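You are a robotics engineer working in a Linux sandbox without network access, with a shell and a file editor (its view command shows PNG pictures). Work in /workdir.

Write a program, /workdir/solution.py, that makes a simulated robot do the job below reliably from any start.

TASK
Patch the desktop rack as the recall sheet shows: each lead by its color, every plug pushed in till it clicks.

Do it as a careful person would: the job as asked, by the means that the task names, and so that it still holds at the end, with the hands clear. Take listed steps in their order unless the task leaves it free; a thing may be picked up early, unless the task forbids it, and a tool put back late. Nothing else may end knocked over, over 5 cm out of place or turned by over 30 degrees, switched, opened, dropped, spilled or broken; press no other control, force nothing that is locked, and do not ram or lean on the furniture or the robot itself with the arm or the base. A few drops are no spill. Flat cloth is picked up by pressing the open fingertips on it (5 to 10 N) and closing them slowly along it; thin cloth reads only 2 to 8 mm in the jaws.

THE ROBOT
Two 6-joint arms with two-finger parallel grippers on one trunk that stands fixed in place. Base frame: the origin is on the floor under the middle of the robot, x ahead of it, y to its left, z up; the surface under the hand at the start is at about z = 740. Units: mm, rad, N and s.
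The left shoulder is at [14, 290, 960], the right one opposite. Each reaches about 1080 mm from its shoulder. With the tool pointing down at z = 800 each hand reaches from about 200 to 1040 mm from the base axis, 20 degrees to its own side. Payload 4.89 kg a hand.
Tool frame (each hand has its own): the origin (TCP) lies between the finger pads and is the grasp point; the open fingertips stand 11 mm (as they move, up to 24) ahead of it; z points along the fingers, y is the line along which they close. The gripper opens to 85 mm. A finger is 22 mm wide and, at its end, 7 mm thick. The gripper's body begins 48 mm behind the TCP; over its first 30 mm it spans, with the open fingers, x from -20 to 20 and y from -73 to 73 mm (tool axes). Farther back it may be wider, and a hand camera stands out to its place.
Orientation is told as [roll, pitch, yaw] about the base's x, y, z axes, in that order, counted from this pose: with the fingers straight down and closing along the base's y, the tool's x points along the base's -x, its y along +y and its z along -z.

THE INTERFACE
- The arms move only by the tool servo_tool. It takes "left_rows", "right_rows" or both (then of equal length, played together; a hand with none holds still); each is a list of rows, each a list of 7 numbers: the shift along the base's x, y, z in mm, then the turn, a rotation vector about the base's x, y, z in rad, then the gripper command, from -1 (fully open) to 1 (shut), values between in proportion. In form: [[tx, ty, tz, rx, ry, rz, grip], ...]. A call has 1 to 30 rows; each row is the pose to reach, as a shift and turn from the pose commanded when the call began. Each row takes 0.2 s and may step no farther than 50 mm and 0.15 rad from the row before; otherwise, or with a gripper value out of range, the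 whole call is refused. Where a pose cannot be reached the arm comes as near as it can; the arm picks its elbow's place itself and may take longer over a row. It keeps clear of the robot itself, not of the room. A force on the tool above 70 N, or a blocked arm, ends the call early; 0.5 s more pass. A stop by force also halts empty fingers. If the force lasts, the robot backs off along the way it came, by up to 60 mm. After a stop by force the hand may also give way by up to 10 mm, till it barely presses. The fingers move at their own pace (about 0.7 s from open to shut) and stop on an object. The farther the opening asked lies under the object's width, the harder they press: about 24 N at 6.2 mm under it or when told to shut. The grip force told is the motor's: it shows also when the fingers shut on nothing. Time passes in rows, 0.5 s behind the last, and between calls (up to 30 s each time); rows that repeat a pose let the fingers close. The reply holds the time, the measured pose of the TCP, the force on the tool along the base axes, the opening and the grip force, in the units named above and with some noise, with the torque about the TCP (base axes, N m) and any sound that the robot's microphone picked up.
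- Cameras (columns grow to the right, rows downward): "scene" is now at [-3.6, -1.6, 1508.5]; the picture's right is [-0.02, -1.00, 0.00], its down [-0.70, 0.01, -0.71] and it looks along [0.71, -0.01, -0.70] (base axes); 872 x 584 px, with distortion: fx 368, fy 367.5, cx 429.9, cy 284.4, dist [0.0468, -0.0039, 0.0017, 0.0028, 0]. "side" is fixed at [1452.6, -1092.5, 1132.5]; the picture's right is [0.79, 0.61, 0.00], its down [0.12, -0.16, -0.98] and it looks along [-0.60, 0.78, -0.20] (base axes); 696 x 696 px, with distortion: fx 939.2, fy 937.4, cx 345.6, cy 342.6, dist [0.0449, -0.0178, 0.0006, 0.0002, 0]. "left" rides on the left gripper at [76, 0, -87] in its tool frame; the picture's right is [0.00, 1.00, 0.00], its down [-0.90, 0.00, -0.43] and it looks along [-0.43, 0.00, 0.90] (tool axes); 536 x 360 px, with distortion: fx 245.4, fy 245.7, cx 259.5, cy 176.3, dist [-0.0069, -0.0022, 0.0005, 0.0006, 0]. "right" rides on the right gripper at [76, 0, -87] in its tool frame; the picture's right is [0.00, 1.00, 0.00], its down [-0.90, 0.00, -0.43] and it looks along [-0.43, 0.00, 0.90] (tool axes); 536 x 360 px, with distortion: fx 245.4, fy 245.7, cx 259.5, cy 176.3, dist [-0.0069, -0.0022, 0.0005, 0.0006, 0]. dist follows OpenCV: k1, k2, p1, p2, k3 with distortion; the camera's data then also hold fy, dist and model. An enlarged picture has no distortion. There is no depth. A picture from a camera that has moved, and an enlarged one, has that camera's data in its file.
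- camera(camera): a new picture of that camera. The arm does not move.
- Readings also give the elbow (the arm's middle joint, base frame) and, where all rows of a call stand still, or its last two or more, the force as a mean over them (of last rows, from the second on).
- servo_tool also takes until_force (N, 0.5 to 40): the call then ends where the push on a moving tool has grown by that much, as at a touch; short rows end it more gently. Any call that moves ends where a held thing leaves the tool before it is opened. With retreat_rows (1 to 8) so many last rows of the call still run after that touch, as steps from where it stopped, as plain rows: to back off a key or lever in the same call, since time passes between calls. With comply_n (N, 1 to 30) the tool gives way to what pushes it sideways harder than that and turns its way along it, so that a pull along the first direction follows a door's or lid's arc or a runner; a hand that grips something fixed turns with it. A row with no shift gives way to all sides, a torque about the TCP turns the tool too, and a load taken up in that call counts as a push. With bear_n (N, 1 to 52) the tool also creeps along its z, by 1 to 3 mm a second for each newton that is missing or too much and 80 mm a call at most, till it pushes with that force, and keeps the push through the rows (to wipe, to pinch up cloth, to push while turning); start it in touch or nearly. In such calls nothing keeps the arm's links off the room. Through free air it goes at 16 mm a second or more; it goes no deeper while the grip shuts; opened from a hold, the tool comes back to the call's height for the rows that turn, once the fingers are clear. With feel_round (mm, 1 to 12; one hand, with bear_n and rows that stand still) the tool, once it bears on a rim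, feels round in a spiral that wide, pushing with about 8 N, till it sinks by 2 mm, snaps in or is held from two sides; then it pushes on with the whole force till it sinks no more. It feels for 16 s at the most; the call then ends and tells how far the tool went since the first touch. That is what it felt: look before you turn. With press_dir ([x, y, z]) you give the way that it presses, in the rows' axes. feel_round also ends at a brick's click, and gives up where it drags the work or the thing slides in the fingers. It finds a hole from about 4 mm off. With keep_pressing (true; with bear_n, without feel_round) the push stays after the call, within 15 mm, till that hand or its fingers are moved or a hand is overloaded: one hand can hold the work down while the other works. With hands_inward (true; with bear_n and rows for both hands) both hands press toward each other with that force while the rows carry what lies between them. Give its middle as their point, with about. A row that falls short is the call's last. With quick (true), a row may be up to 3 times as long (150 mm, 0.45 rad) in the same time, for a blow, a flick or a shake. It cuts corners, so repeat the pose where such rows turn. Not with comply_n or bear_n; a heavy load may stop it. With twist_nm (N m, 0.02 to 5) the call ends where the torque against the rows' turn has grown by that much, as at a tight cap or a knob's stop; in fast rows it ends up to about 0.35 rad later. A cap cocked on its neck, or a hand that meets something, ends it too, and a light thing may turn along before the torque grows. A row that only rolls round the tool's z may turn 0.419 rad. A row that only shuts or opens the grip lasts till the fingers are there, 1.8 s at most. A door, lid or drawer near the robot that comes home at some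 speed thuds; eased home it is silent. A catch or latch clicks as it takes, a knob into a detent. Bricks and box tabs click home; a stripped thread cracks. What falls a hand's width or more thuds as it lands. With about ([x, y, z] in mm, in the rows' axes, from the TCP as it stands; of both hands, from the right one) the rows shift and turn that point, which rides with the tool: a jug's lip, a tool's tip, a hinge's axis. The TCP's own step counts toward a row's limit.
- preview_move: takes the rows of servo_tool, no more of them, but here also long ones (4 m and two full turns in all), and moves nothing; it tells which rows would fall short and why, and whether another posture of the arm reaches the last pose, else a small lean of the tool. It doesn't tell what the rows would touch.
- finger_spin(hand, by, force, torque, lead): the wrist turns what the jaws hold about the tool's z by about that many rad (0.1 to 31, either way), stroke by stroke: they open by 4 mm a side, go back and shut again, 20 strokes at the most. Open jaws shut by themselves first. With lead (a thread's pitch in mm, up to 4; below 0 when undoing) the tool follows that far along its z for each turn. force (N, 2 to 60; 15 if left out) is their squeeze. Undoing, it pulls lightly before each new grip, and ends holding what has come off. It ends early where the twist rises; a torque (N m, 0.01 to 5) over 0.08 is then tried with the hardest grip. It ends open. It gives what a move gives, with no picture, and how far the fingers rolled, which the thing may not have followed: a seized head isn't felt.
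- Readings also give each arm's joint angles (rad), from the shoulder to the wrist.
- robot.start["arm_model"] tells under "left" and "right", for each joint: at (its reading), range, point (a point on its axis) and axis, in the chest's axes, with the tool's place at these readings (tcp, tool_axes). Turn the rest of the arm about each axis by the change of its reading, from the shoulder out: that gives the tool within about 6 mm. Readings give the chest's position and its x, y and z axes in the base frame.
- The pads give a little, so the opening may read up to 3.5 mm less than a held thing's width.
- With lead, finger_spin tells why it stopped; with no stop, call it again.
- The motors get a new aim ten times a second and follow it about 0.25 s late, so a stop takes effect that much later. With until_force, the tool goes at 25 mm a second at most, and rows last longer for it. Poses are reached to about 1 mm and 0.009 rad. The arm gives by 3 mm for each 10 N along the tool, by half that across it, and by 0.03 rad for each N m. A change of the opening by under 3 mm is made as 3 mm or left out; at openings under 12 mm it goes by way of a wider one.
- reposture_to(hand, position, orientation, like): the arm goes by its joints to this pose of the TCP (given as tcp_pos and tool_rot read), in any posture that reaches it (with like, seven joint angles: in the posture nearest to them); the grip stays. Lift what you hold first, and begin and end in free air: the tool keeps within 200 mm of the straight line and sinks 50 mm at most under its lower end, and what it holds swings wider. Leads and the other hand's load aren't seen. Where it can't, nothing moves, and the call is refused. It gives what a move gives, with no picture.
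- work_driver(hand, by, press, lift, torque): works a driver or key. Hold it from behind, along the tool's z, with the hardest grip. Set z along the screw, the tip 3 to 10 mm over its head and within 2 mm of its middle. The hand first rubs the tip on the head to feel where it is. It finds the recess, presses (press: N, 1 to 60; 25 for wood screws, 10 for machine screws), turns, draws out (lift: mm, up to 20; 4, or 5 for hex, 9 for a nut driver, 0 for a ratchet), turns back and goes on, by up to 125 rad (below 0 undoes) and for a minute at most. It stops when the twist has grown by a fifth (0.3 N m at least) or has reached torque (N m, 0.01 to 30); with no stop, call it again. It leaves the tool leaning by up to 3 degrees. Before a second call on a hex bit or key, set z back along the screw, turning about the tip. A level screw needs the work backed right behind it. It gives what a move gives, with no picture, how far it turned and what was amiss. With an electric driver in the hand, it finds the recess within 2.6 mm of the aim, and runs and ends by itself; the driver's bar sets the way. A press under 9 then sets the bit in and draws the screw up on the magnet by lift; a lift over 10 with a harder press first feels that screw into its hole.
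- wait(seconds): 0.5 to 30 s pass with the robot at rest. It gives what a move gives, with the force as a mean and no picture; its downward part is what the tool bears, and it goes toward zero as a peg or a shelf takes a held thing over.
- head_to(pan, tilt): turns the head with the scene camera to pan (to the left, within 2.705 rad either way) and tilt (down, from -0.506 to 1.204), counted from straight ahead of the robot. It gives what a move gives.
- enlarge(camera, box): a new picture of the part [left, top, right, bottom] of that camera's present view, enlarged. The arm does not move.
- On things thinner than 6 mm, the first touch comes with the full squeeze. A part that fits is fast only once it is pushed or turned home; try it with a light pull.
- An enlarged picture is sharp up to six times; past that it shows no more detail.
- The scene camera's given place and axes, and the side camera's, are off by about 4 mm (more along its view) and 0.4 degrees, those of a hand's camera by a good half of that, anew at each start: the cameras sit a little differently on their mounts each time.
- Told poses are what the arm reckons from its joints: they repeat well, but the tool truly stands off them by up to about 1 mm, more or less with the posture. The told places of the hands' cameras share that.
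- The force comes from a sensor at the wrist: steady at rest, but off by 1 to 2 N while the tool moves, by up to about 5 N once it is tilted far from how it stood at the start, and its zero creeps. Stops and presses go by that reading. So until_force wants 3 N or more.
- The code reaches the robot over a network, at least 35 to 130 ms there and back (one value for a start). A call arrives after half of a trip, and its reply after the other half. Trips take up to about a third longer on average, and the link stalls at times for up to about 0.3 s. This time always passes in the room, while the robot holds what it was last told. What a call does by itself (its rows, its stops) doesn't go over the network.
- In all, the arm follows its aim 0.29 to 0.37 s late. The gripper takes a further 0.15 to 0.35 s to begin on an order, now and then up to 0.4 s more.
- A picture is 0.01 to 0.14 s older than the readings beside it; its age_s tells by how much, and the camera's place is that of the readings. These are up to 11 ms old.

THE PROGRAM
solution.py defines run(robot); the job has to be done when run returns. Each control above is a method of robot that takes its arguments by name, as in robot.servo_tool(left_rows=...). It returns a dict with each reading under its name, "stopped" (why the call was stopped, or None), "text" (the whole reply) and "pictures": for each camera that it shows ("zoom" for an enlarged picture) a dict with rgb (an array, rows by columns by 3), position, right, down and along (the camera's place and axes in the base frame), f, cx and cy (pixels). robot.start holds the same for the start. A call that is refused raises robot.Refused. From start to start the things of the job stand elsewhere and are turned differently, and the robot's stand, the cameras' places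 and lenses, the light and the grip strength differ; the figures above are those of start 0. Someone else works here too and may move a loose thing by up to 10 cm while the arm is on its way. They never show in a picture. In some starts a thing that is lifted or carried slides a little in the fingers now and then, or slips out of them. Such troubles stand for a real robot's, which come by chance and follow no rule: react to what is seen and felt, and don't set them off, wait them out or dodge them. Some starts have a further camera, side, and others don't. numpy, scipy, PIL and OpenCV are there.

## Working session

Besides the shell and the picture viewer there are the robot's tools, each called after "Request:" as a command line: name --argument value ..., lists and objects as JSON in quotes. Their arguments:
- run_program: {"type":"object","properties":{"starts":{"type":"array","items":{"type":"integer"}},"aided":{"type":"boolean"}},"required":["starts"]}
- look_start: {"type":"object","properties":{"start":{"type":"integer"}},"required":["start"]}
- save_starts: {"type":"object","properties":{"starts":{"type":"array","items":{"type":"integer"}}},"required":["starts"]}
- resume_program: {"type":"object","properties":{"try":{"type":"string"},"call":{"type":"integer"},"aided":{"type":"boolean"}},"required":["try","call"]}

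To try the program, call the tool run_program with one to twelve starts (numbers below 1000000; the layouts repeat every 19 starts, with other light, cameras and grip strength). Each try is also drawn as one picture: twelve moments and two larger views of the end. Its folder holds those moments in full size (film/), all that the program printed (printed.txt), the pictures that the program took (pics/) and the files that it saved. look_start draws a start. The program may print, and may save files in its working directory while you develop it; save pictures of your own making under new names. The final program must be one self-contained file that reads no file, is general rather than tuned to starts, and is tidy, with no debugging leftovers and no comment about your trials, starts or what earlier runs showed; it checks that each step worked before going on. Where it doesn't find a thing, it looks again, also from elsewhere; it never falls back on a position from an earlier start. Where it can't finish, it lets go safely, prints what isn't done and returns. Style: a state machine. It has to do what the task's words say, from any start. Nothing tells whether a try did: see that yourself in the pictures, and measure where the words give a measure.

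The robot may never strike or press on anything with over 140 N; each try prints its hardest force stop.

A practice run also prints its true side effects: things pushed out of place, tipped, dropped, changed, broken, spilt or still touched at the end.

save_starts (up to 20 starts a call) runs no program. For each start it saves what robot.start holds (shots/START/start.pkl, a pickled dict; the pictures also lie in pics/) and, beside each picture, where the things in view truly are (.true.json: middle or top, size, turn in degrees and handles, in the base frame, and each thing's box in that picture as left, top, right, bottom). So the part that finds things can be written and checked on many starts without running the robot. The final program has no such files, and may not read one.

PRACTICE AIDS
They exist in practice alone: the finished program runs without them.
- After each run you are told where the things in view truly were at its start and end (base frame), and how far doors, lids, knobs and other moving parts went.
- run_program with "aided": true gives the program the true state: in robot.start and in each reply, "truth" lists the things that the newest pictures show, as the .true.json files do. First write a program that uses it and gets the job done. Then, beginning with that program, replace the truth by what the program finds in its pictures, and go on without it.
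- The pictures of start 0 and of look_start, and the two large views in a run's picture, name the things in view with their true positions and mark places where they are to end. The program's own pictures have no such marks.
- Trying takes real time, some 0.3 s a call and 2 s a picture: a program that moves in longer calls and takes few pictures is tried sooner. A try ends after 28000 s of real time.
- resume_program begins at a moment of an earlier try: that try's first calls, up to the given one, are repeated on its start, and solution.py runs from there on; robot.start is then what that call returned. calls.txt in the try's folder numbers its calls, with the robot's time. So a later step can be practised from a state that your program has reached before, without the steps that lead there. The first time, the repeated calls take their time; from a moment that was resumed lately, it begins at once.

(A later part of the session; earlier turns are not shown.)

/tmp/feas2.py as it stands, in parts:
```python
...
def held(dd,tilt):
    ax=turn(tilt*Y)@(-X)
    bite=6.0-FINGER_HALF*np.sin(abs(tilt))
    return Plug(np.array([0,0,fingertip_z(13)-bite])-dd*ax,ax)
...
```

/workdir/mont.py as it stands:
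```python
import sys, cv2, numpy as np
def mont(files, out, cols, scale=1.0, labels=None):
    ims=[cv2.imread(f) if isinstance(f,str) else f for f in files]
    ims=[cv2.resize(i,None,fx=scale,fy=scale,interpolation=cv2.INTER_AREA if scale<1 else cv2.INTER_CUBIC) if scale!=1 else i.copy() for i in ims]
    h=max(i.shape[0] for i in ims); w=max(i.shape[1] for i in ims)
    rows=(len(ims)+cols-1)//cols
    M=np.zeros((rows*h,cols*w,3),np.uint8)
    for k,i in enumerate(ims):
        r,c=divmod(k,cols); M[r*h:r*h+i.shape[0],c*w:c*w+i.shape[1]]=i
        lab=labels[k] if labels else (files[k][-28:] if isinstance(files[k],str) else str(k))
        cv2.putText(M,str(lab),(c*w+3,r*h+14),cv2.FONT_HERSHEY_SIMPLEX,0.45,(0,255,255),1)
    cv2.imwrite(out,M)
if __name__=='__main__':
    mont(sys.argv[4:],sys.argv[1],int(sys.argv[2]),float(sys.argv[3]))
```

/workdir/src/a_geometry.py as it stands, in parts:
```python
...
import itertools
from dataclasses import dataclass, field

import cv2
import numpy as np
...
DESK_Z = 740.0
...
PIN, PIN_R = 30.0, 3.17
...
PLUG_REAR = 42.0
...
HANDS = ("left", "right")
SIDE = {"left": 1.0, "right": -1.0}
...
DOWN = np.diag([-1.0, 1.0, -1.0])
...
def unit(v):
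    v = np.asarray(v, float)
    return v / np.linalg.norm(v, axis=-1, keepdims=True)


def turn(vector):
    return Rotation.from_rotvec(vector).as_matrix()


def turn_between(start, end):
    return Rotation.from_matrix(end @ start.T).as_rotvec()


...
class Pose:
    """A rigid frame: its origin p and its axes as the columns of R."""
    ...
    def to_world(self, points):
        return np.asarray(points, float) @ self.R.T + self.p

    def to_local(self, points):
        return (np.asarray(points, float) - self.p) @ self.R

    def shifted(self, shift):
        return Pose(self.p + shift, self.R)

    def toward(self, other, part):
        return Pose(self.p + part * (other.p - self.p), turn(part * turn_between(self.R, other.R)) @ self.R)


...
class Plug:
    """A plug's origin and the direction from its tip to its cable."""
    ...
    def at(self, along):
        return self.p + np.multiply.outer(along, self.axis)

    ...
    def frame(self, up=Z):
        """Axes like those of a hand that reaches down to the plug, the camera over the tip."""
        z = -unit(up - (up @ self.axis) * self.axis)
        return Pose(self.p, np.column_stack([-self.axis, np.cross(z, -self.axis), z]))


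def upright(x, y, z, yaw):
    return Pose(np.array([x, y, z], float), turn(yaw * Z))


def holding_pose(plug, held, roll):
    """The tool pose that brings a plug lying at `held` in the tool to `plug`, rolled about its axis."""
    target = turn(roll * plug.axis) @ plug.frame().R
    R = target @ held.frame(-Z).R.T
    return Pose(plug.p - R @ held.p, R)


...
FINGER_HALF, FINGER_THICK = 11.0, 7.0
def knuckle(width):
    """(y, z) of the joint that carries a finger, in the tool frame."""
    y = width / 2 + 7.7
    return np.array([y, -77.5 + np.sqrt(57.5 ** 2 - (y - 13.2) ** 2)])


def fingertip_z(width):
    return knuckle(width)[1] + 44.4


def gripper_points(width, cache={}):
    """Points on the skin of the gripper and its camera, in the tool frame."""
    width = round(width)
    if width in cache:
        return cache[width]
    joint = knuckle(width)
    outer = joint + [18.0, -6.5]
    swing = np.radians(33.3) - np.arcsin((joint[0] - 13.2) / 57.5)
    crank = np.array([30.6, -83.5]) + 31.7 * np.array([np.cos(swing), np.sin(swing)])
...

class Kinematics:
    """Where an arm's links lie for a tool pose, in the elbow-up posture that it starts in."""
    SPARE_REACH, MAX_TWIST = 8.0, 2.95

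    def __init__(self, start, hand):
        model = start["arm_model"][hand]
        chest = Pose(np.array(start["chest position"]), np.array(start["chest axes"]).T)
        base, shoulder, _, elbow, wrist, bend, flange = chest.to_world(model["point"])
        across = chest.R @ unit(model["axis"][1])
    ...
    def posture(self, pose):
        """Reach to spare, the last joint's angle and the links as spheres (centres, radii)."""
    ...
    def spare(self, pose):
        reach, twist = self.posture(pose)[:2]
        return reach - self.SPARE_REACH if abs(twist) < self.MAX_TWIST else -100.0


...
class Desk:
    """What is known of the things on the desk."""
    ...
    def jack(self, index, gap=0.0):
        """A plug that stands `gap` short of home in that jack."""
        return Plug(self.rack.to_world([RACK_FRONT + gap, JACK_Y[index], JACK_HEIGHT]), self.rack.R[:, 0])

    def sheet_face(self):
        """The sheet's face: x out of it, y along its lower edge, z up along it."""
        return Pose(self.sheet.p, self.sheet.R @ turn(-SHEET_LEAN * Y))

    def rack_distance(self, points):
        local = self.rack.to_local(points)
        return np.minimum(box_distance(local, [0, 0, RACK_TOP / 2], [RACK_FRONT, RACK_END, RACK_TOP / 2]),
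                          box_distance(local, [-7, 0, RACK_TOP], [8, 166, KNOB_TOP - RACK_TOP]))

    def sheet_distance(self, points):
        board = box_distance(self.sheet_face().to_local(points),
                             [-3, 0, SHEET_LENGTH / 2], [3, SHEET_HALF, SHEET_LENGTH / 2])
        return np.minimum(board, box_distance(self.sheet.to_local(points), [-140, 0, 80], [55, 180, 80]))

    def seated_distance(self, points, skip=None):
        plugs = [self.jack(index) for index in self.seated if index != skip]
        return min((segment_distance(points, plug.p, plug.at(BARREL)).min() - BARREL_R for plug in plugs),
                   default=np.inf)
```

```bash
cd /workdir; python3 - <<'E'
import re
s=open('src/a_geometry.py').read()
old=s[s.index('def gripper_points'):s.index('class Kinematics')]
new='''@lru_cache(maxsize=None)
def gripper_parts(width):
    """Points on the skin of each convex part of the gripper, in the tool frame; the camera comes last."""
    joint = knuckle(width)
    outer = joint + [18.0, -6.5]
    swing = np.radians(33.3) - np.arcsin((joint[0] - 13.2) / 57.5)
    crank = np.array([30.6, -83.5]) + 31.7 * np.array([np.cos(swing), np.sin(swing)])
    root = np.array([13.2, -77.5])
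    pad, back = width / 2 + 3.5, width / 2 + 10.5
    bars = [((pad, joint[1] + 10), (pad, joint[1] + 40.9), 3.5, FINGER_HALF, FINGER_HALF),
            ((back, joint[1]), (back, joint[1] + 34), 3.5, 7.5, 7.5),
            (joint, (joint + root) / 2, 6.5, 14.0, 19.5), ((joint + root) / 2, root, 6.5, 19.5, 19.5),
            (joint, outer, 6.5, 13.5, 13.5), (outer, crank, 6.5, 13.5, 13.5),
            (crank, (30.6, -83.5), 7.0, 13.5, 13.5)]
    parts = []
    for (a, b, r, half_a, half_b), side in itertools.product(bars, (-1, 1)):
        a, b = np.array([half_a, *a]), np.array([half_b, *b])
        spine = np.linspace(a, b, int(np.linalg.norm(b - a) / 5) + 2)
        rim = [(1, 1), (1, -1), (-1, 1), (-1, -1)] if r < 5 else [(1, 0), (-1, 0), (0, 1), (0, -1)]
        parts.append(np.vstack([(spine + [0, r * dy, r * dz]) * [face, side, 1]
                                for dy, dz in rim for face in (-1, 1)]))
    ring = np.linspace(0, 2 * np.pi, 16, endpoint=False)
    body = np.array([(np.interp(-z, [50, 102], [17, 39]) * np.cos(a),
                      np.interp(-z, [50, 85, 102], [22, 43, 39]) * np.sin(a), z)
                     for z in np.arange(-50.0, -205.0, -13.0) for a in ring])
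    lattice = np.array(list(itertools.product((-1, 0, 1), repeat=3)), float)
    housing = lattice * [13, 16, 19] + [-50, 0, -103]
    camera = (14 * lattice) @ turn(-0.445 * Y).T + [83, 0, -101]
    return parts + [body[:64], np.vstack([body[64:], housing, camera])]


@lru_cache(maxsize=None)
def gripper_points(width):
    return np.vstack(gripper_parts(width))


'''
s=s.replace(old,new).replace("from dataclasses import dataclass, field\n","from dataclasses import dataclass, field\nfrom functools import lru_cache\n")
open('src/a_geometry.py','w').write(s)
E
cat > src/b_picture.py <<'E'
# ---------------------------------------------------------------- pictures

class Picture:
    """A picture with its camera; `covered` marks what the camera's own gripper hides."""

    def __init__(self, data, correction=0.0, tool=None, width=0.0):
        self.rgb = np.ascontiguousarray(data["rgb"][..., :3], np.float32)
        self.camera = Pose(np.asarray(data["position"], float) + correction,
                           np.column_stack([data["right"], data["down"], data["along"]]))
        self.focal = np.array([data["f"], data.get("fy", data["f"])])
        self.centre = np.array([data["cx"], data["cy"]])
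        self.dist = data.get("dist")
        self.size = np.array(self.rgb.shape[1::-1])
        self.tool = tool
        self.covered = np.zeros(self.rgb.shape[:2], np.uint8)
        if tool is not None:
            for part in gripper_parts(round(width))[:-1]:
                pixels = np.clip(self.project(tool.to_world(part)), -4000, 4000)
                cv2.fillConvexPoly(self.covered, cv2.convexHull(np.rint(pixels).astype(np.int32)), 1)
            grow = 2 * int(self.focal[0] / 200) + 1
            self.covered = cv2.dilate(self.covered, np.ones((grow, grow), np.uint8))

    def project(self, points):
        local = self.camera.to_local(points)
        depth = np.maximum(local[..., 2], 1e-3)
        x, y = local[..., 0] / depth, local[..., 1] / depth
        if self.dist is not None:
            k1, k2, p1, p2, k3 = self.dist
            r2 = np.minimum(x * x + y * y, 3.0)
            gain = 1 + r2 * (k1 + r2 * (k2 + r2 * k3))
            x, y = (x * gain + 2 * p1 * x * y + p2 * (r2 + 2 * x * x),
                    y * gain + 2 * p2 * x * y + p1 * (r2 + 2 * y * y))
        return np.stack([x, y], axis=-1) * self.focal + self.centre

    def shows(self, pixels, masked=True):
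        inside = np.all((pixels >= 1) & (pixels <= self.size - 2), axis=-1)
        if not masked:
            return inside
        index = np.rint(np.clip(pixels, 0, self.size - 1)).astype(int)
        return inside & (self.covered[index[..., 1], index[..., 0]] == 0)

    def colours(self, pixels):
        """The colours at a two-dimensional array of pixel places."""
        pixels = np.clip(pixels, -10, 5000).astype(np.float32)
        return cv2.remap(self.rgb, pixels[..., 0], pixels[..., 1], cv2.INTER_LINEAR, borderMode=cv2.BORDER_REPLICATE)

    def flatten(self, frame, xs, ys):
        """The picture laid onto the frame's x-y plane (rows along x), and where it is seen."""
        grid = np.stack([*np.meshgrid(xs, ys, indexing="ij"), np.zeros((len(xs), len(ys)))], axis=-1)
        pixels = self.project(frame.to_world(grid))
        return self.colours(pixels), self.shows(pixels)

    def box_round(self, points, margin=8.0):
        """The smallest box of the picture's own shape that holds the points."""
        pixels = self.project(points)
        low, high = pixels.min(axis=0) - margin, pixels.max(axis=0) + margin
        size = self.size * np.clip(((high - low) / self.size).max(), 1 / 6, 1)
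        low = np.clip((low + high - size) / 2, 0, self.size - size)
        return [int(round(v)) for v in (*low, *(low + size))]
E
cat > src/d_hand.py <<'E'
# ---------------------------------------------------------------- one hand

class Setback(Exception):
    """A step did not work out; the job goes on from looking again."""


class Link:
    """The robot and its latest readings."""

    def __init__(self, robot):
        self.robot = robot
        self.readings = dict(robot.start)

    def call(self, control, **arguments):
        reply = getattr(self.robot, control)(**arguments)
        self.readings.update(reply)
        return reply


class Hand:
    """An arm with its gripper and its camera."""

    def __init__(self, link, name):
        self.link, self.name, self.side = link, name, SIDE[name]
        self.arm = Kinematics(link.robot.start, name)
        self.opening = 85.0
        self.held = None
        self.camera_error = np.zeros(3)
        self.white = np.ones(3)
        self.lens = Picture(link.robot.start["pictures"][name])
        self.mount = Pose(self.pose.to_local(self.lens.camera.p), self.pose.R.T @ self.lens.camera.R)

    @property
    def pose(self):
        turned = Rotation.from_euler("xyz", self.link.readings[f"{self.name}_tool_rot"]).as_matrix()
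        return Pose(np.array(self.link.readings[f"{self.name}_tcp_pos"], float), turned @ DOWN)

    @property
    def width(self):
        return self.link.readings[f"{self.name}_width"]

    @property
    def force(self):
        return np.array(self.link.readings[f"{self.name}_contact_force"], float)

    def play(self, poses, **options):
        """One call through poses that are counted from where the tool stands."""
        start, grip = self.pose, float(np.clip(1 - self.opening / 42.5, -1, 1))
        rows = [[*map(float, pose.p - start.p), *map(float, turn_between(start.R, pose.R)), grip] for pose in poses]
        return self.link.call("servo_tool", **{f"{self.name}_rows": rows}, **options)

    def follow(self, corners, step=30.0, **options):
        """Move through the corners; returns why the move was stopped, or None."""
        poses = list(path_through([self.pose, *corners], step, 0.12))
        while poses:
            start = self.pose
            count = 1
            while (count < min(len(poses), 30)
                   and np.linalg.norm(turn_between(start.R, poses[count].R)) < 2.4):
                count += 1
            lead_in = list(path_through([start, poses[0]], 45.0, 0.14))[:-1]
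            count = max(1, min(count, 30 - len(lead_in)))
            stopped = self.play((lead_in + poses[:count])[:30], **options)["stopped"]
            if stopped:
                return stopped
            poses = poses[count:]
        return None

    def settle(self, target, point=np.zeros(3), within=0.35, tries=4):
        """Correct the pose until the tool's `point` stands where it would at the target."""
        for _ in range(tries):
            miss = target.to_world(point) - self.pose.to_world(point)
            slant = np.linalg.norm(turn_between(self.pose.R, target.R))
            if np.linalg.norm(miss) < within and slant < 0.015:
                return
            self.follow([target if slant >= 0.015 else self.pose.shifted(miss)], step=10.0)

    def open_to(self, opening):
        self.opening = opening
        self.play([self.pose] * 3)

    def look(self, points=None):
        """A picture from this hand's camera, enlarged round the points if any are given."""
        if points is None:
            data = self.link.call("camera", camera=self.name)["pictures"][self.name]
        else:
            box = self.view_from(self.pose).box_round(points)
            data = self.link.call("enlarge", camera=self.name, box=box)["pictures"]["zoom"]
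        picture = Picture(data, self.pose.R @ self.camera_error, self.pose, self.width)
        picture.rgb /= self.white.astype(np.float32)
        return picture

    def view_from(self, pose):
        """The camera as it would stand with the tool at that pose."""
        self.lens.camera = Pose(pose.to_world(self.mount.p + self.camera_error), pose.R @ self.mount.R)
        return self.lens

    def skin(self, width=None):
        """Points on the gripper and on the plug that it holds, in the tool frame."""
        points = gripper_points(round(self.width if width is None else width))
        if self.held is None:
            return points
        spine = self.held.at(np.arange(-PIN, PLUG_REAR, 6.0))
        return np.vstack([points, spine + PIN_R * Z])


def path_through(corners, step, turn_step):
    for a, b in zip(corners, corners[1:]):
        count = int(np.ceil(max(np.linalg.norm(b.p - a.p) / step,
                                np.linalg.norm(turn_between(a.R, b.R)) / turn_step, 1)))
        for k in range(1, count + 1):
            yield a.toward(b, k / count)


# ---------------------------------------------------------------- ways through the room

def room_at(hand, desk, pose, skin):
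    """How much room the hand and its arm have at a pose; below 0 where it is out of reach."""
    reach, twist, spheres, radii = hand.arm.posture(pose)
    if reach < hand.arm.SPARE_REACH / 2 or abs(twist) > hand.arm.MAX_TWIST + 0.05:
        return -100.0
    points = pose.to_world(skin)
    return min(desk.rack_distance(points).min(), desk.seated_distance(points), points[:, 2].min() - DESK_Z,
               desk.sheet_distance(points).min() - 8, (desk.sheet_distance(spheres) - radii).min() - 4)


def within_reach(hand, pose):
    """The pose, leant outward as far as it takes to reach it."""
    outward = unit((pose.p - hand.arm.base) * [1, 1, 0])
    for lean in np.arange(0, 0.85, 0.04):
        leant = Pose(pose.p, turn(lean * np.cross(outward, Z)) @ pose.R)
        if hand.arm.posture(leant)[0] > hand.arm.SPARE_REACH + 4:
            return leant
    return pose


def room_along(hand, desk, corners, skin, enough):
    """The least room along a way, counted up to `enough`."""
    least, last = enough, hand.arm.posture(corners[0])[1]
    for pose in path_through(corners, 12.0, 0.1):
        twist = hand.arm.posture(pose)[1]
        if abs(twist - last) > 1.0:
            return -100.0
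        last = twist
        least = min(least, room_at(hand, desk, pose, skin))
        if least < 0:
            break
    return least


def find_way(hand, desk, start, goal, margin=12.0):
    """Corners of a clear way to the goal: straight if that will do, else over the things."""
    skin = hand.skin()
    enough = max(1.0, min(margin, room_at(hand, desk, start, skin) - 1, room_at(hand, desk, goal, skin) - 1))
    ways = [[goal]]
    for height in (0, 835, 870, 930, 1000, 1070, 1130):
        height = max(height, start.p[2], goal.p[2])
        up, over = (within_reach(hand, Pose(np.array([*pose.p[:2], height]), pose.R)) for pose in (start, goal))
        level = within_reach(hand, Pose((up.p + over.p) / 2, DOWN))
        elbows = [within_reach(hand, Pose(np.array([a.p[0], b.p[1], height]), up.toward(over, 0.5).R))
                  for a, b in ((up, over), (over, up))]
        ways += [[up, over, goal], [up, level, over, goal]] + [[up, corner, over, goal] for corner in elbows]
    rooms = []
    for way in ways:
        rooms.append(room_along(hand, desk, [start, *way], skin, enough))
        if rooms[-1] >= enough:
            return way
    if max(rooms) < min(enough, 4.0):
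        raise Setback("no clear way for the arm")
    return ways[int(np.argmax(rooms))]


def travel(hand, desk, goal, step=30.0, **options):
    stopped = hand.follow(find_way(hand, desk, hand.pose, goal), step, **options)
    if stopped:
        raise Setback(f"the {hand.name} hand was stopped on its way")
E
cat > build.py <<'E'
import sys,glob
parts=sorted(f for f in glob.glob('/workdir/src/[a-y]_*.py'))
src='\n\n'.join(open(f).read().strip('\n')+'\n' for f in parts)
for extra in sys.argv[1:]:
    src+='\n\n'+open(extra).read()
open('/workdir/solution.py','w').write(src)
compile(src,'solution.py','exec')
print(len(src.split('\n')),'lines')
E
cat > exp_data.py <<'E'
import pickle
def run(robot):
    link=Link(robot); H={n:Hand(link,n) for n in HANDS}; log=[]
    truth={}
    def snap(h,tag,points=None):
        if h=='scene': r=link.call('camera',camera='scene'); data=r['pictures']['scene']
        elif points is None: r=link.call('camera',camera=h.name); data=r['pictures'][h.name]
        else: r=link.call('enlarge',camera=h.name,box=h.view_from(h.pose).box_round(points)); data=r['pictures']['zoom']
        T=r.get('truth',[]); T=T['things'] if isinstance(T,dict) else T
        for t in T: truth[t['name']]=t
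        e=dict(tag=tag,data=data,truth=T)
        if h!='scene': e.update(hand=h.name,p=h.pose.p,R=h.pose.R,width=h.width)
        log.append(e); return T
    for h in H.values(): h.follow([Pose(np.array([*h.pose.p[:2],1130]),DOWN),Pose(np.array([560,h.side*480,1130]),DOWN)])
    snap('scene','scene')
    for h in H.values():
        h.follow([Pose(np.array([740,h.side*200,1130]),DOWN)]); snap(h,'lookout')
    T0=robot.start['truth']; T0=T0['things'] if isinstance(T0,dict) else T0
    w=min([t['centre'] for t in T0 if t['name']=='white plug'],key=lambda c:c[1])
    sx,sy=round((w[0]-174)/50-.5)*50+25,round((w[1]-255)/50)*50
    H['left'].follow([Pose(np.array([560,480,1130]),DOWN)])
    h=H['right']; h.follow([within_reach(h,Pose(np.array([sx+150,sy-150,1060]),DOWN))]); snap(h,'rack')
    rk=truth['desktop rack']
    desk=Desk(upright(*rk['centre'][:2],740,np.radians(rk['yaw']-90)),upright(sx+96,sy,740,0))
    # sheet view
    face=desk.sheet_face(); pts=face.to_world([[0,y,z] for y in (-215,215) for z in (140,290)])
    best=None
    for yaw in np.radians([-150,-120,-90,90,120,150,0]):
        for x,y,z,lean in itertools.product((120,160,200,240),(-200,-130,-60,0),(1000,1060,1120),(0,-.25,.25)):
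            P=Pose(np.array([sx+x,sy+y,z],float),turn(lean*Y)@turn(yaw*Z)@DOWN)
            v=h.view_from(P); px=v.project(pts)
            if not (np.all(px>10) and np.all(px<[526,330])): continue
            d=v.camera.p-pts; q=(d@face.R[:,0]/np.linalg.norm(d,axis=1)**2).min()
            if (best is None or q>best[0]) and h.arm.spare(P)>0 and room_at(h,desk,P,h.skin())>25: best=(q,P,np.degrees(yaw),x,y,z,lean)
    print('sheet view',best[0],best[2:])
    travel(h,desk,best[1]); snap(h,'sheet'); snap(h,'sheetzoom',pts)
    travel(h,desk,Pose(np.array([560,-480,1130.]),DOWN))
    seed=int(robot.start['left_tcp_pos'][0]*10)
    for h,col,j in ((H['left'],['white','blue'][seed%2],[8,9][seed%2]),(H['right'],['red','yellow','green'][seed%3],[0,1,2][seed%3])):
        t=max([t for t in T0 if t['name']==col+' plug'],key=lambda t:h.side*t['centre'][1])
        yaw=np.radians(t['yaw']-90); ax=np.array([np.cos(yaw),np.sin(yaw),0]); plug=Plug(np.array([*t['centre'][:2],751.3])-6*ax,ax)
        over=within_reach(h,Pose(plug.p+[50,0,150],DOWN)); travel(h,desk,over); snap(h,'tray')
        for w_ in (85,24):
            h.open_to(w_)
            for s in ((-1,),(1,)) if w_==85 else ((-1,1),):
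                snap(h,'finger',h.pose.to_world([[x,k*(w_/2+y),fingertip_z(w_)-z] for x in (-11,11) for y in (0,8) for z in (0,12) for k in s]))
        far=desk.rack.p[0]>800
        tilt=np.radians(11 if far else 0); dd=27 if far else 23
        a=turn(tilt*Y)@(-X); held=Plug(np.array([0,0,fingertip_z(13)-(5.8-11*np.sin(tilt))])-dd*a,a)
        G=holding_pose(plug,held,0)
        travel(h,desk,G.shifted(25*Z)); h.settle(G.shifted(25*Z)); snap(h,'hover',plug.at(np.array([-36,50])))
        h.follow([G],step=6); h.settle(G); h.open_to(0); h.held=held
        snap(h,'grasp',plug.at(np.array([-36,50])))
        for roll in np.radians([0,8,16,24]):
            P=holding_pose(desk.jack(j,35),held,-h.side*roll)
            if h.arm.spare(P.shifted(30*Z))>3: break
        else: print('no reach'); h.open_to(24); h.held=None; h.follow([h.pose.shifted(100*Z)]); continue
        h.follow([h.pose.shifted(45*Z)],step=12)
        travel(h,desk,P.shifted(30*Z),step=14); snap(h,'look'); snap(h,'held',h.pose.to_world(held.at(np.array([-36,50]))))
        h.follow([P],step=8); h.settle(P); snap(h,'pre')
        n=desk.rack.R[:,0]
        st=h.follow([P.shifted(-12*n)],step=3,until_force=5)
        if st: print(col,'blocked',(P.p-h.pose.p)@n); h.follow([P]); h.follow([P.shifted(25*Z)]); travel(h,desk,G.shifted(40*Z),step=14); h.follow([G.shifted(1*Z)],step=6)
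        else:
            r=h.play([h.pose.shifted(-k*n) for k in np.linspace(4,28.5,7)]); print(col,'pushed',(P.p-h.pose.p)@n,h.force,'snap' in r['text'],np.degrees(roll),h.arm.posture(P)[0])
            h.play([h.pose.shifted(n*(h.force@n)/2.5)])
        h.open_to(20); h.held=None; h.follow([h.pose.shifted([5,0,45])],step=15); snap(h,'after')
        travel(h,desk,over); snap(h,'tray2')
        travel(h,desk,Pose(np.array([560,h.side*480,1130.]),DOWN))
    pickle.dump(log,open('log.pkl','wb'))
E
python3 build.py exp_data.py
```

```text
559 lines
```

Request:
run_program --starts '[0,4]' --aided true

```text
start 0: the program ran to its end; ended at 137 s after 92 calls; force stops 0; side effects: none; picture: runs/008_start0/film.png
truly, at the start (base frame, mm): red lead middle [823.0, -293.0, 748.0]; red plug middle [697.0, -307.0, 751.0], turned 87.0 degrees; red plug middle [699.0, -267.0, 751.0], turned 87.0 degrees; yellow lead middle [819.0, -370.0, 748.0]; yellow plug middle [693.0, -383.0, 751.0], turned 87.0 degrees; yellow plug middle [695.0, -343.0, 751.0], turned 87.0 degrees; green lead middle [815.0, -445.0, 748.0]; green plug middle [690.0, -459.0, 751.0], turned 87.0 degrees; green plug middle [692.0, -419.0, 751.0], turned 87.0 degrees; white lead middle [824.0, 225.0, 748.0]; white plug middle [699.0, 205.0, 751.0], turned 90.0 degrees; white plug middle [699.0, 245.0, 751.0], turned 90.0 degrees; blue lead middle [824.0, 325.0, 748.0]; blue plug middle [699.0, 305.0, 751.0], turned 90.0 degrees; blue plug middle [699.0, 345.0, 751.0], turned 90.0 degrees; recall sheet middle [525.0, -50.0, 873.0], turned 90.0 degrees
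truly, at the end (base frame, mm): red lead middle [823.0, -293.0, 748.0]; red plug middle [697.0, -307.0, 751.0], turned 87.0 degrees; red plug middle [699.0, -267.0, 751.0], turned 87.0 degrees; yellow lead middle [822.0, -360.0, 748.0]; yellow plug middle [698.0, -384.0, 751.0], turned 94.0 degrees; yellow plug middle [695.0, -343.0, 751.0], turned 88.0 degrees; green lead middle [887.0, -245.0, 773.0]; green plug middle [778.0, -134.0, 784.0], turned 88.0 degrees; green plug middle [818.0, -401.0, 755.0], turned -27.0 degrees; white lead middle [821.0, 258.0, 750.0]; white plug middle [724.0, 169.0, 753.0], turned 126.0 degrees; white plug middle [698.0, 245.0, 751.0], turned 90.0 degrees; blue lead middle [824.0, 325.0, 748.0]; blue plug middle [699.0, 305.0, 751.0], turned 90.0 degrees; blue plug middle [699.0, 345.0, 751.0], turned 90.0 degrees; teal t-shirt middle [560.0, 540.0, 767.0], its own corners (two of the hem, then the upper outer ends) [[537.0, 591.0, 748.0], [566.0, 536.0, 747.0], [498.0, 508.0, 746.0], [675.0, 584.0, 746.0]], the middle of its top edge [595.0, 495.0, 747.0], 22% lying open
sheet view 0.0015734369112755087 (np.float64(150.0), 160, 0, 1120, 0.25)
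white blocked 5.92782095971281
green pushed 34.7943243386301 [18.7 -0.1 -0.5] True 0.0 102.26810568736983

start 4: the program crashed; ended at 19 s after 10 calls; force stops 0; side effects: none; picture: runs/008_start4/film.png
truly, at the start (base frame, mm): red lead middle [980.0, -143.0, 748.0]; red plug middle [855.0, -163.0, 751.0], turned 90.0 degrees; red plug middle [855.0, -123.0, 751.0], turned 90.0 degrees; yellow lead middle [981.0, -219.0, 748.0]; yellow plug middle [856.0, -239.0, 751.0], turned 90.0 degrees; yellow plug middle [855.0, -199.0, 751.0], turned 90.0 degrees; green lead middle [981.0, -295.0, 748.0]; green plug middle [856.0, -315.0, 751.0], turned 90.0 degrees; green plug middle [856.0, -275.0, 751.0], turned 90.0 degrees; white lead middle [974.0, 375.0, 748.0]; white plug middle [849.0, 355.0, 751.0], turned 90.0 degrees; white plug middle [849.0, 395.0, 751.0], turned 90.0 degrees; blue lead middle [974.0, 475.0, 748.0]; blue plug middle [849.0, 455.0, 751.0], turned 90.0 degrees; blue plug middle [849.0, 495.0, 751.0], turned 90.0 degrees; recall sheet middle [675.0, 100.0, 873.0], turned 90.0 degrees
truly, at the end (base frame, mm): red lead middle [980.0, -143.0, 748.0]; red plug middle [855.0, -163.0, 751.0], turned 90.0 degrees; red plug middle [855.0, -123.0, 751.0], turned 90.0 degrees; yellow lead middle [981.0, -219.0, 748.0]; yellow plug middle [856.0, -239.0, 751.0], turned 90.0 degrees; yellow plug middle [855.0, -199.0, 751.0], turned 90.0 degrees; green lead middle [981.0, -295.0, 748.0]; green plug middle [856.0, -315.0, 751.0], turned 90.0 degrees; green plug middle [856.0, -275.0, 751.0], turned 90.0 degrees; white lead middle [974.0, 375.0, 748.0]; white plug middle [849.0, 355.0, 751.0], turned 90.0 degrees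; white plug middle [849.0, 395.0, 751.0], turned 90.0 degrees; blue lead middle [974.0, 475.0, 748.0]; blue plug middle [849.0, 455.0, 751.0], turned 90.0 degrees; blue plug middle [849.0, 495.0, 751.0], turned 90.0 degrees; recall sheet middle [675.0, 100.0, 873.0], turned 90.0 degrees
Traceback (most recent call last):
  File "solution.py", line 511, in run
    rk=truth['desktop rack']
       ~~~~~^^^^^^^^^^^^^^^^
KeyError: 'desktop rack'
```

```bash
cd /workdir; cat > showlog.py <<'E'
import sys,pickle,cv2,numpy as np
from mont import mont
L=pickle.load(open(sys.argv[1]+'/log.pkl','rb'))
tags=sys.argv[2].split(',') if len(sys.argv)>2 and sys.argv[2]!='all' else None
sel=[(i,e) for i,e in enumerate(L) if (tags is None and e['tag']!='scene') or (tags and e['tag'] in tags)]
mont([cv2.resize(e['data']['rgb'][...,::-1],(536,360)) for i,e in sel],'view/m.png',int(sys.argv[3]) if len(sys.argv)>3 else 5,float(sys.argv[4]) if len(sys.argv)>4 else 0.7,[f"{i} {e['tag']}" for i,e in sel])
E
python3 showlog.py runs/008_start0 all 5 0.7
```

```text
(no output)
```

View /workdir/view/m.png

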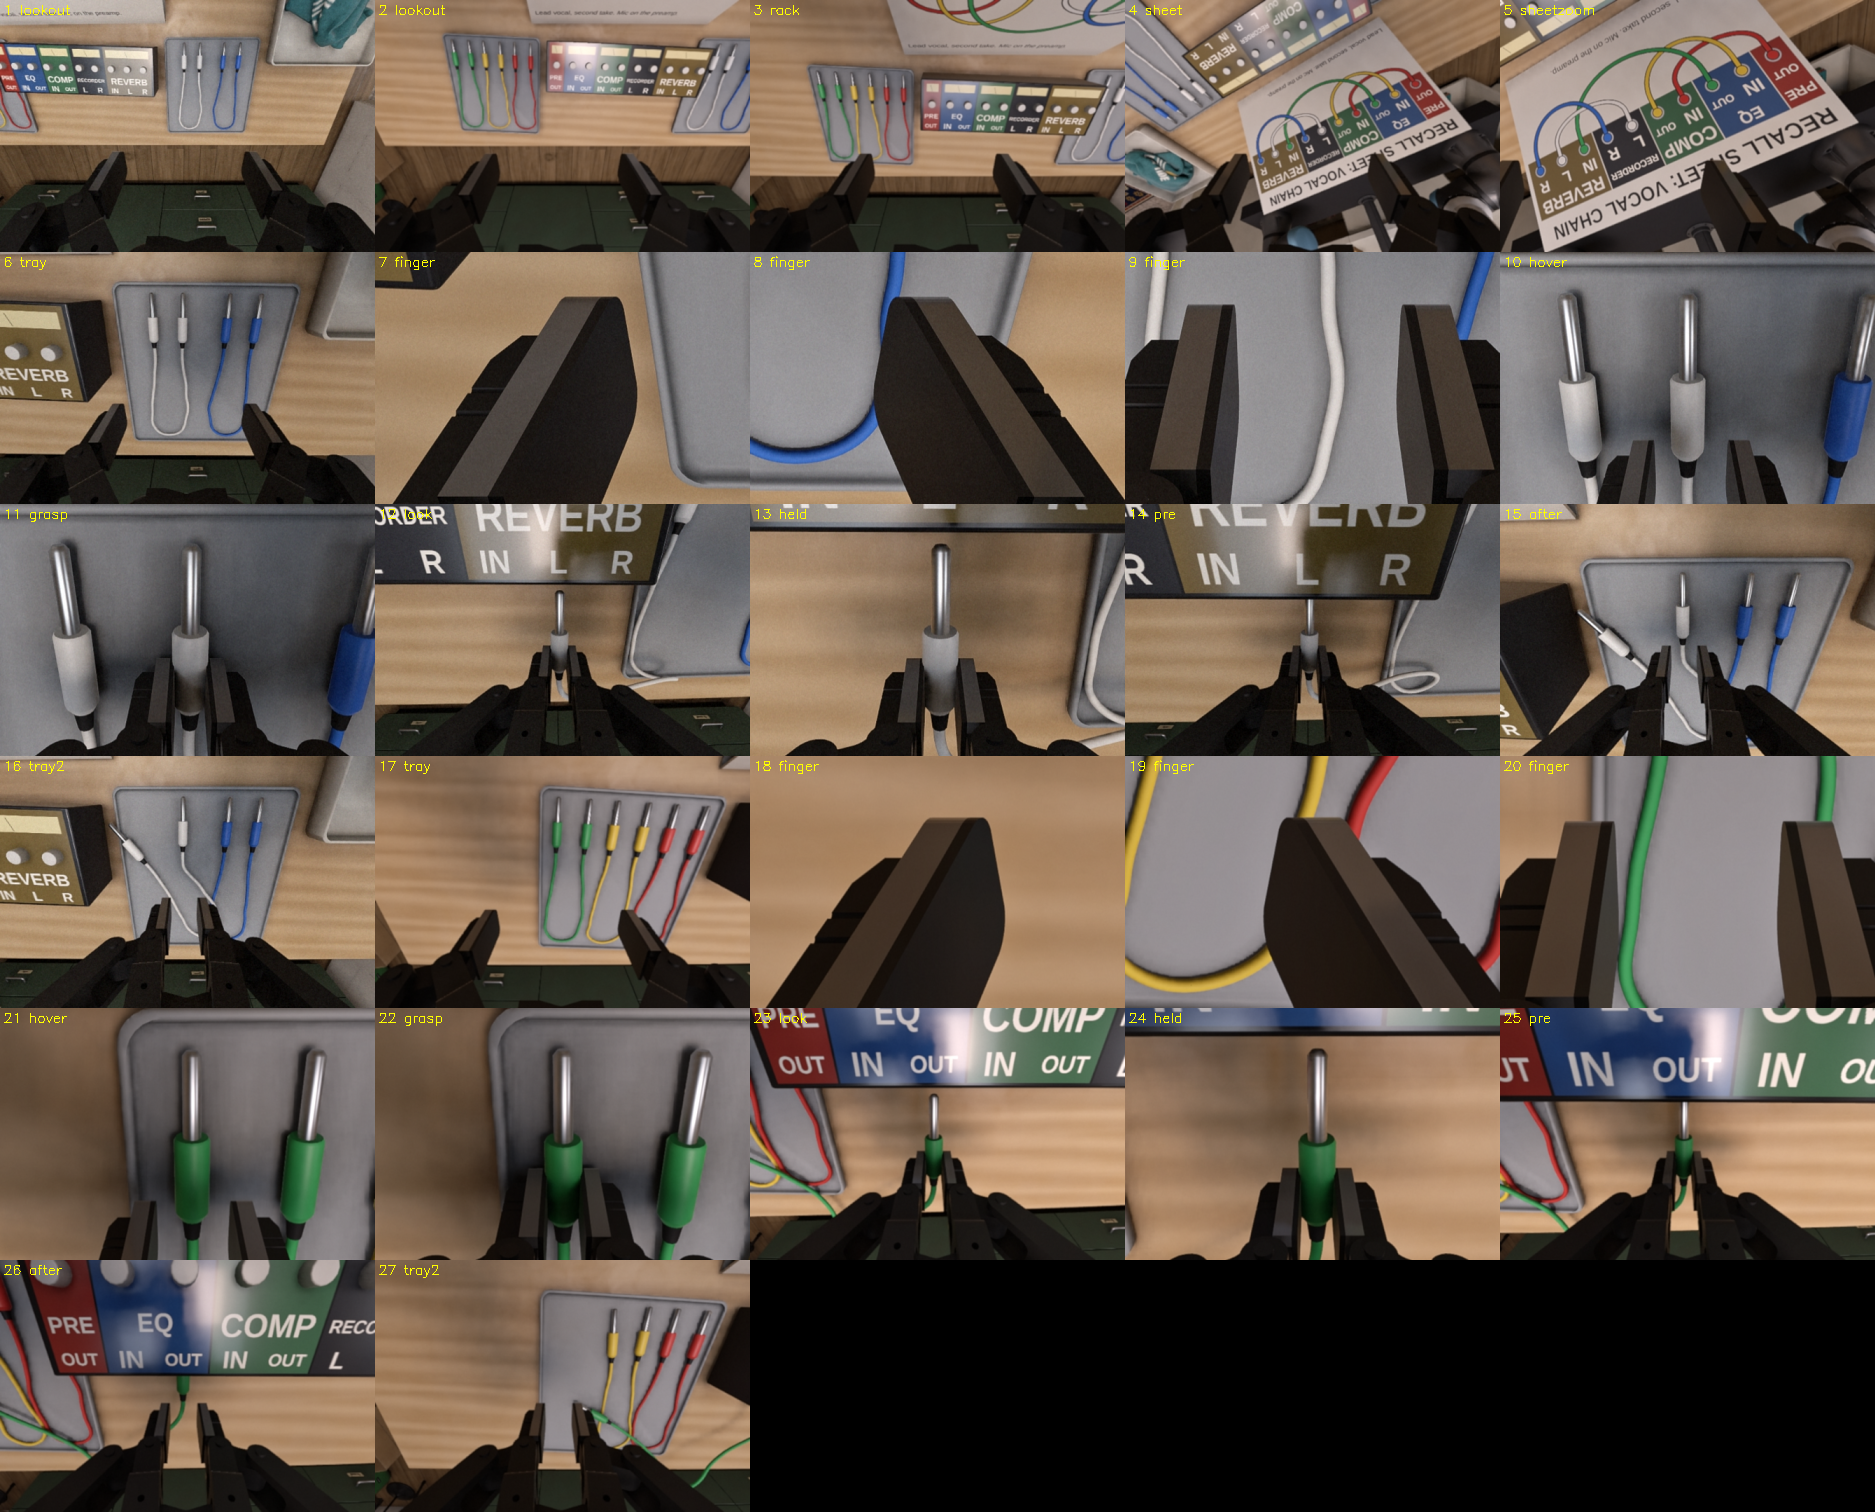

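```bash
cd /workdir; python3 - <<'E'
s=open('exp_data.py').read()
s=s.replace("    rk=truth['desktop rack']\n","""    if 'desktop rack' not in truth:
        h.follow([within_reach(h,Pose(np.array([sx+215,sy-130,960]),turn(-0.3*Y)@DOWN))]); snap(h,'rack')
        if 'desktop rack' not in truth: truth['desktop rack']=dict(centre=[sx+165,sy,786],yaw=90); print('guess rack')
        h.follow([h.pose.shifted([-100,0,100])])
    rk=truth['desktop rack']
""")
s=s.replace("t=max([t for t in T0 if t['name']==col+' plug'],key=lambda t:h.side*t['centre'][1])","t=max([t for t in T0 if t['name']==col+' plug'],key=lambda t:h.side*t['centre'][1]*(1 if col=='red' else -1))")
open('exp_data.py','w').write(s)
E
python3 build.py exp_data.py
```

```text
563 lines
```

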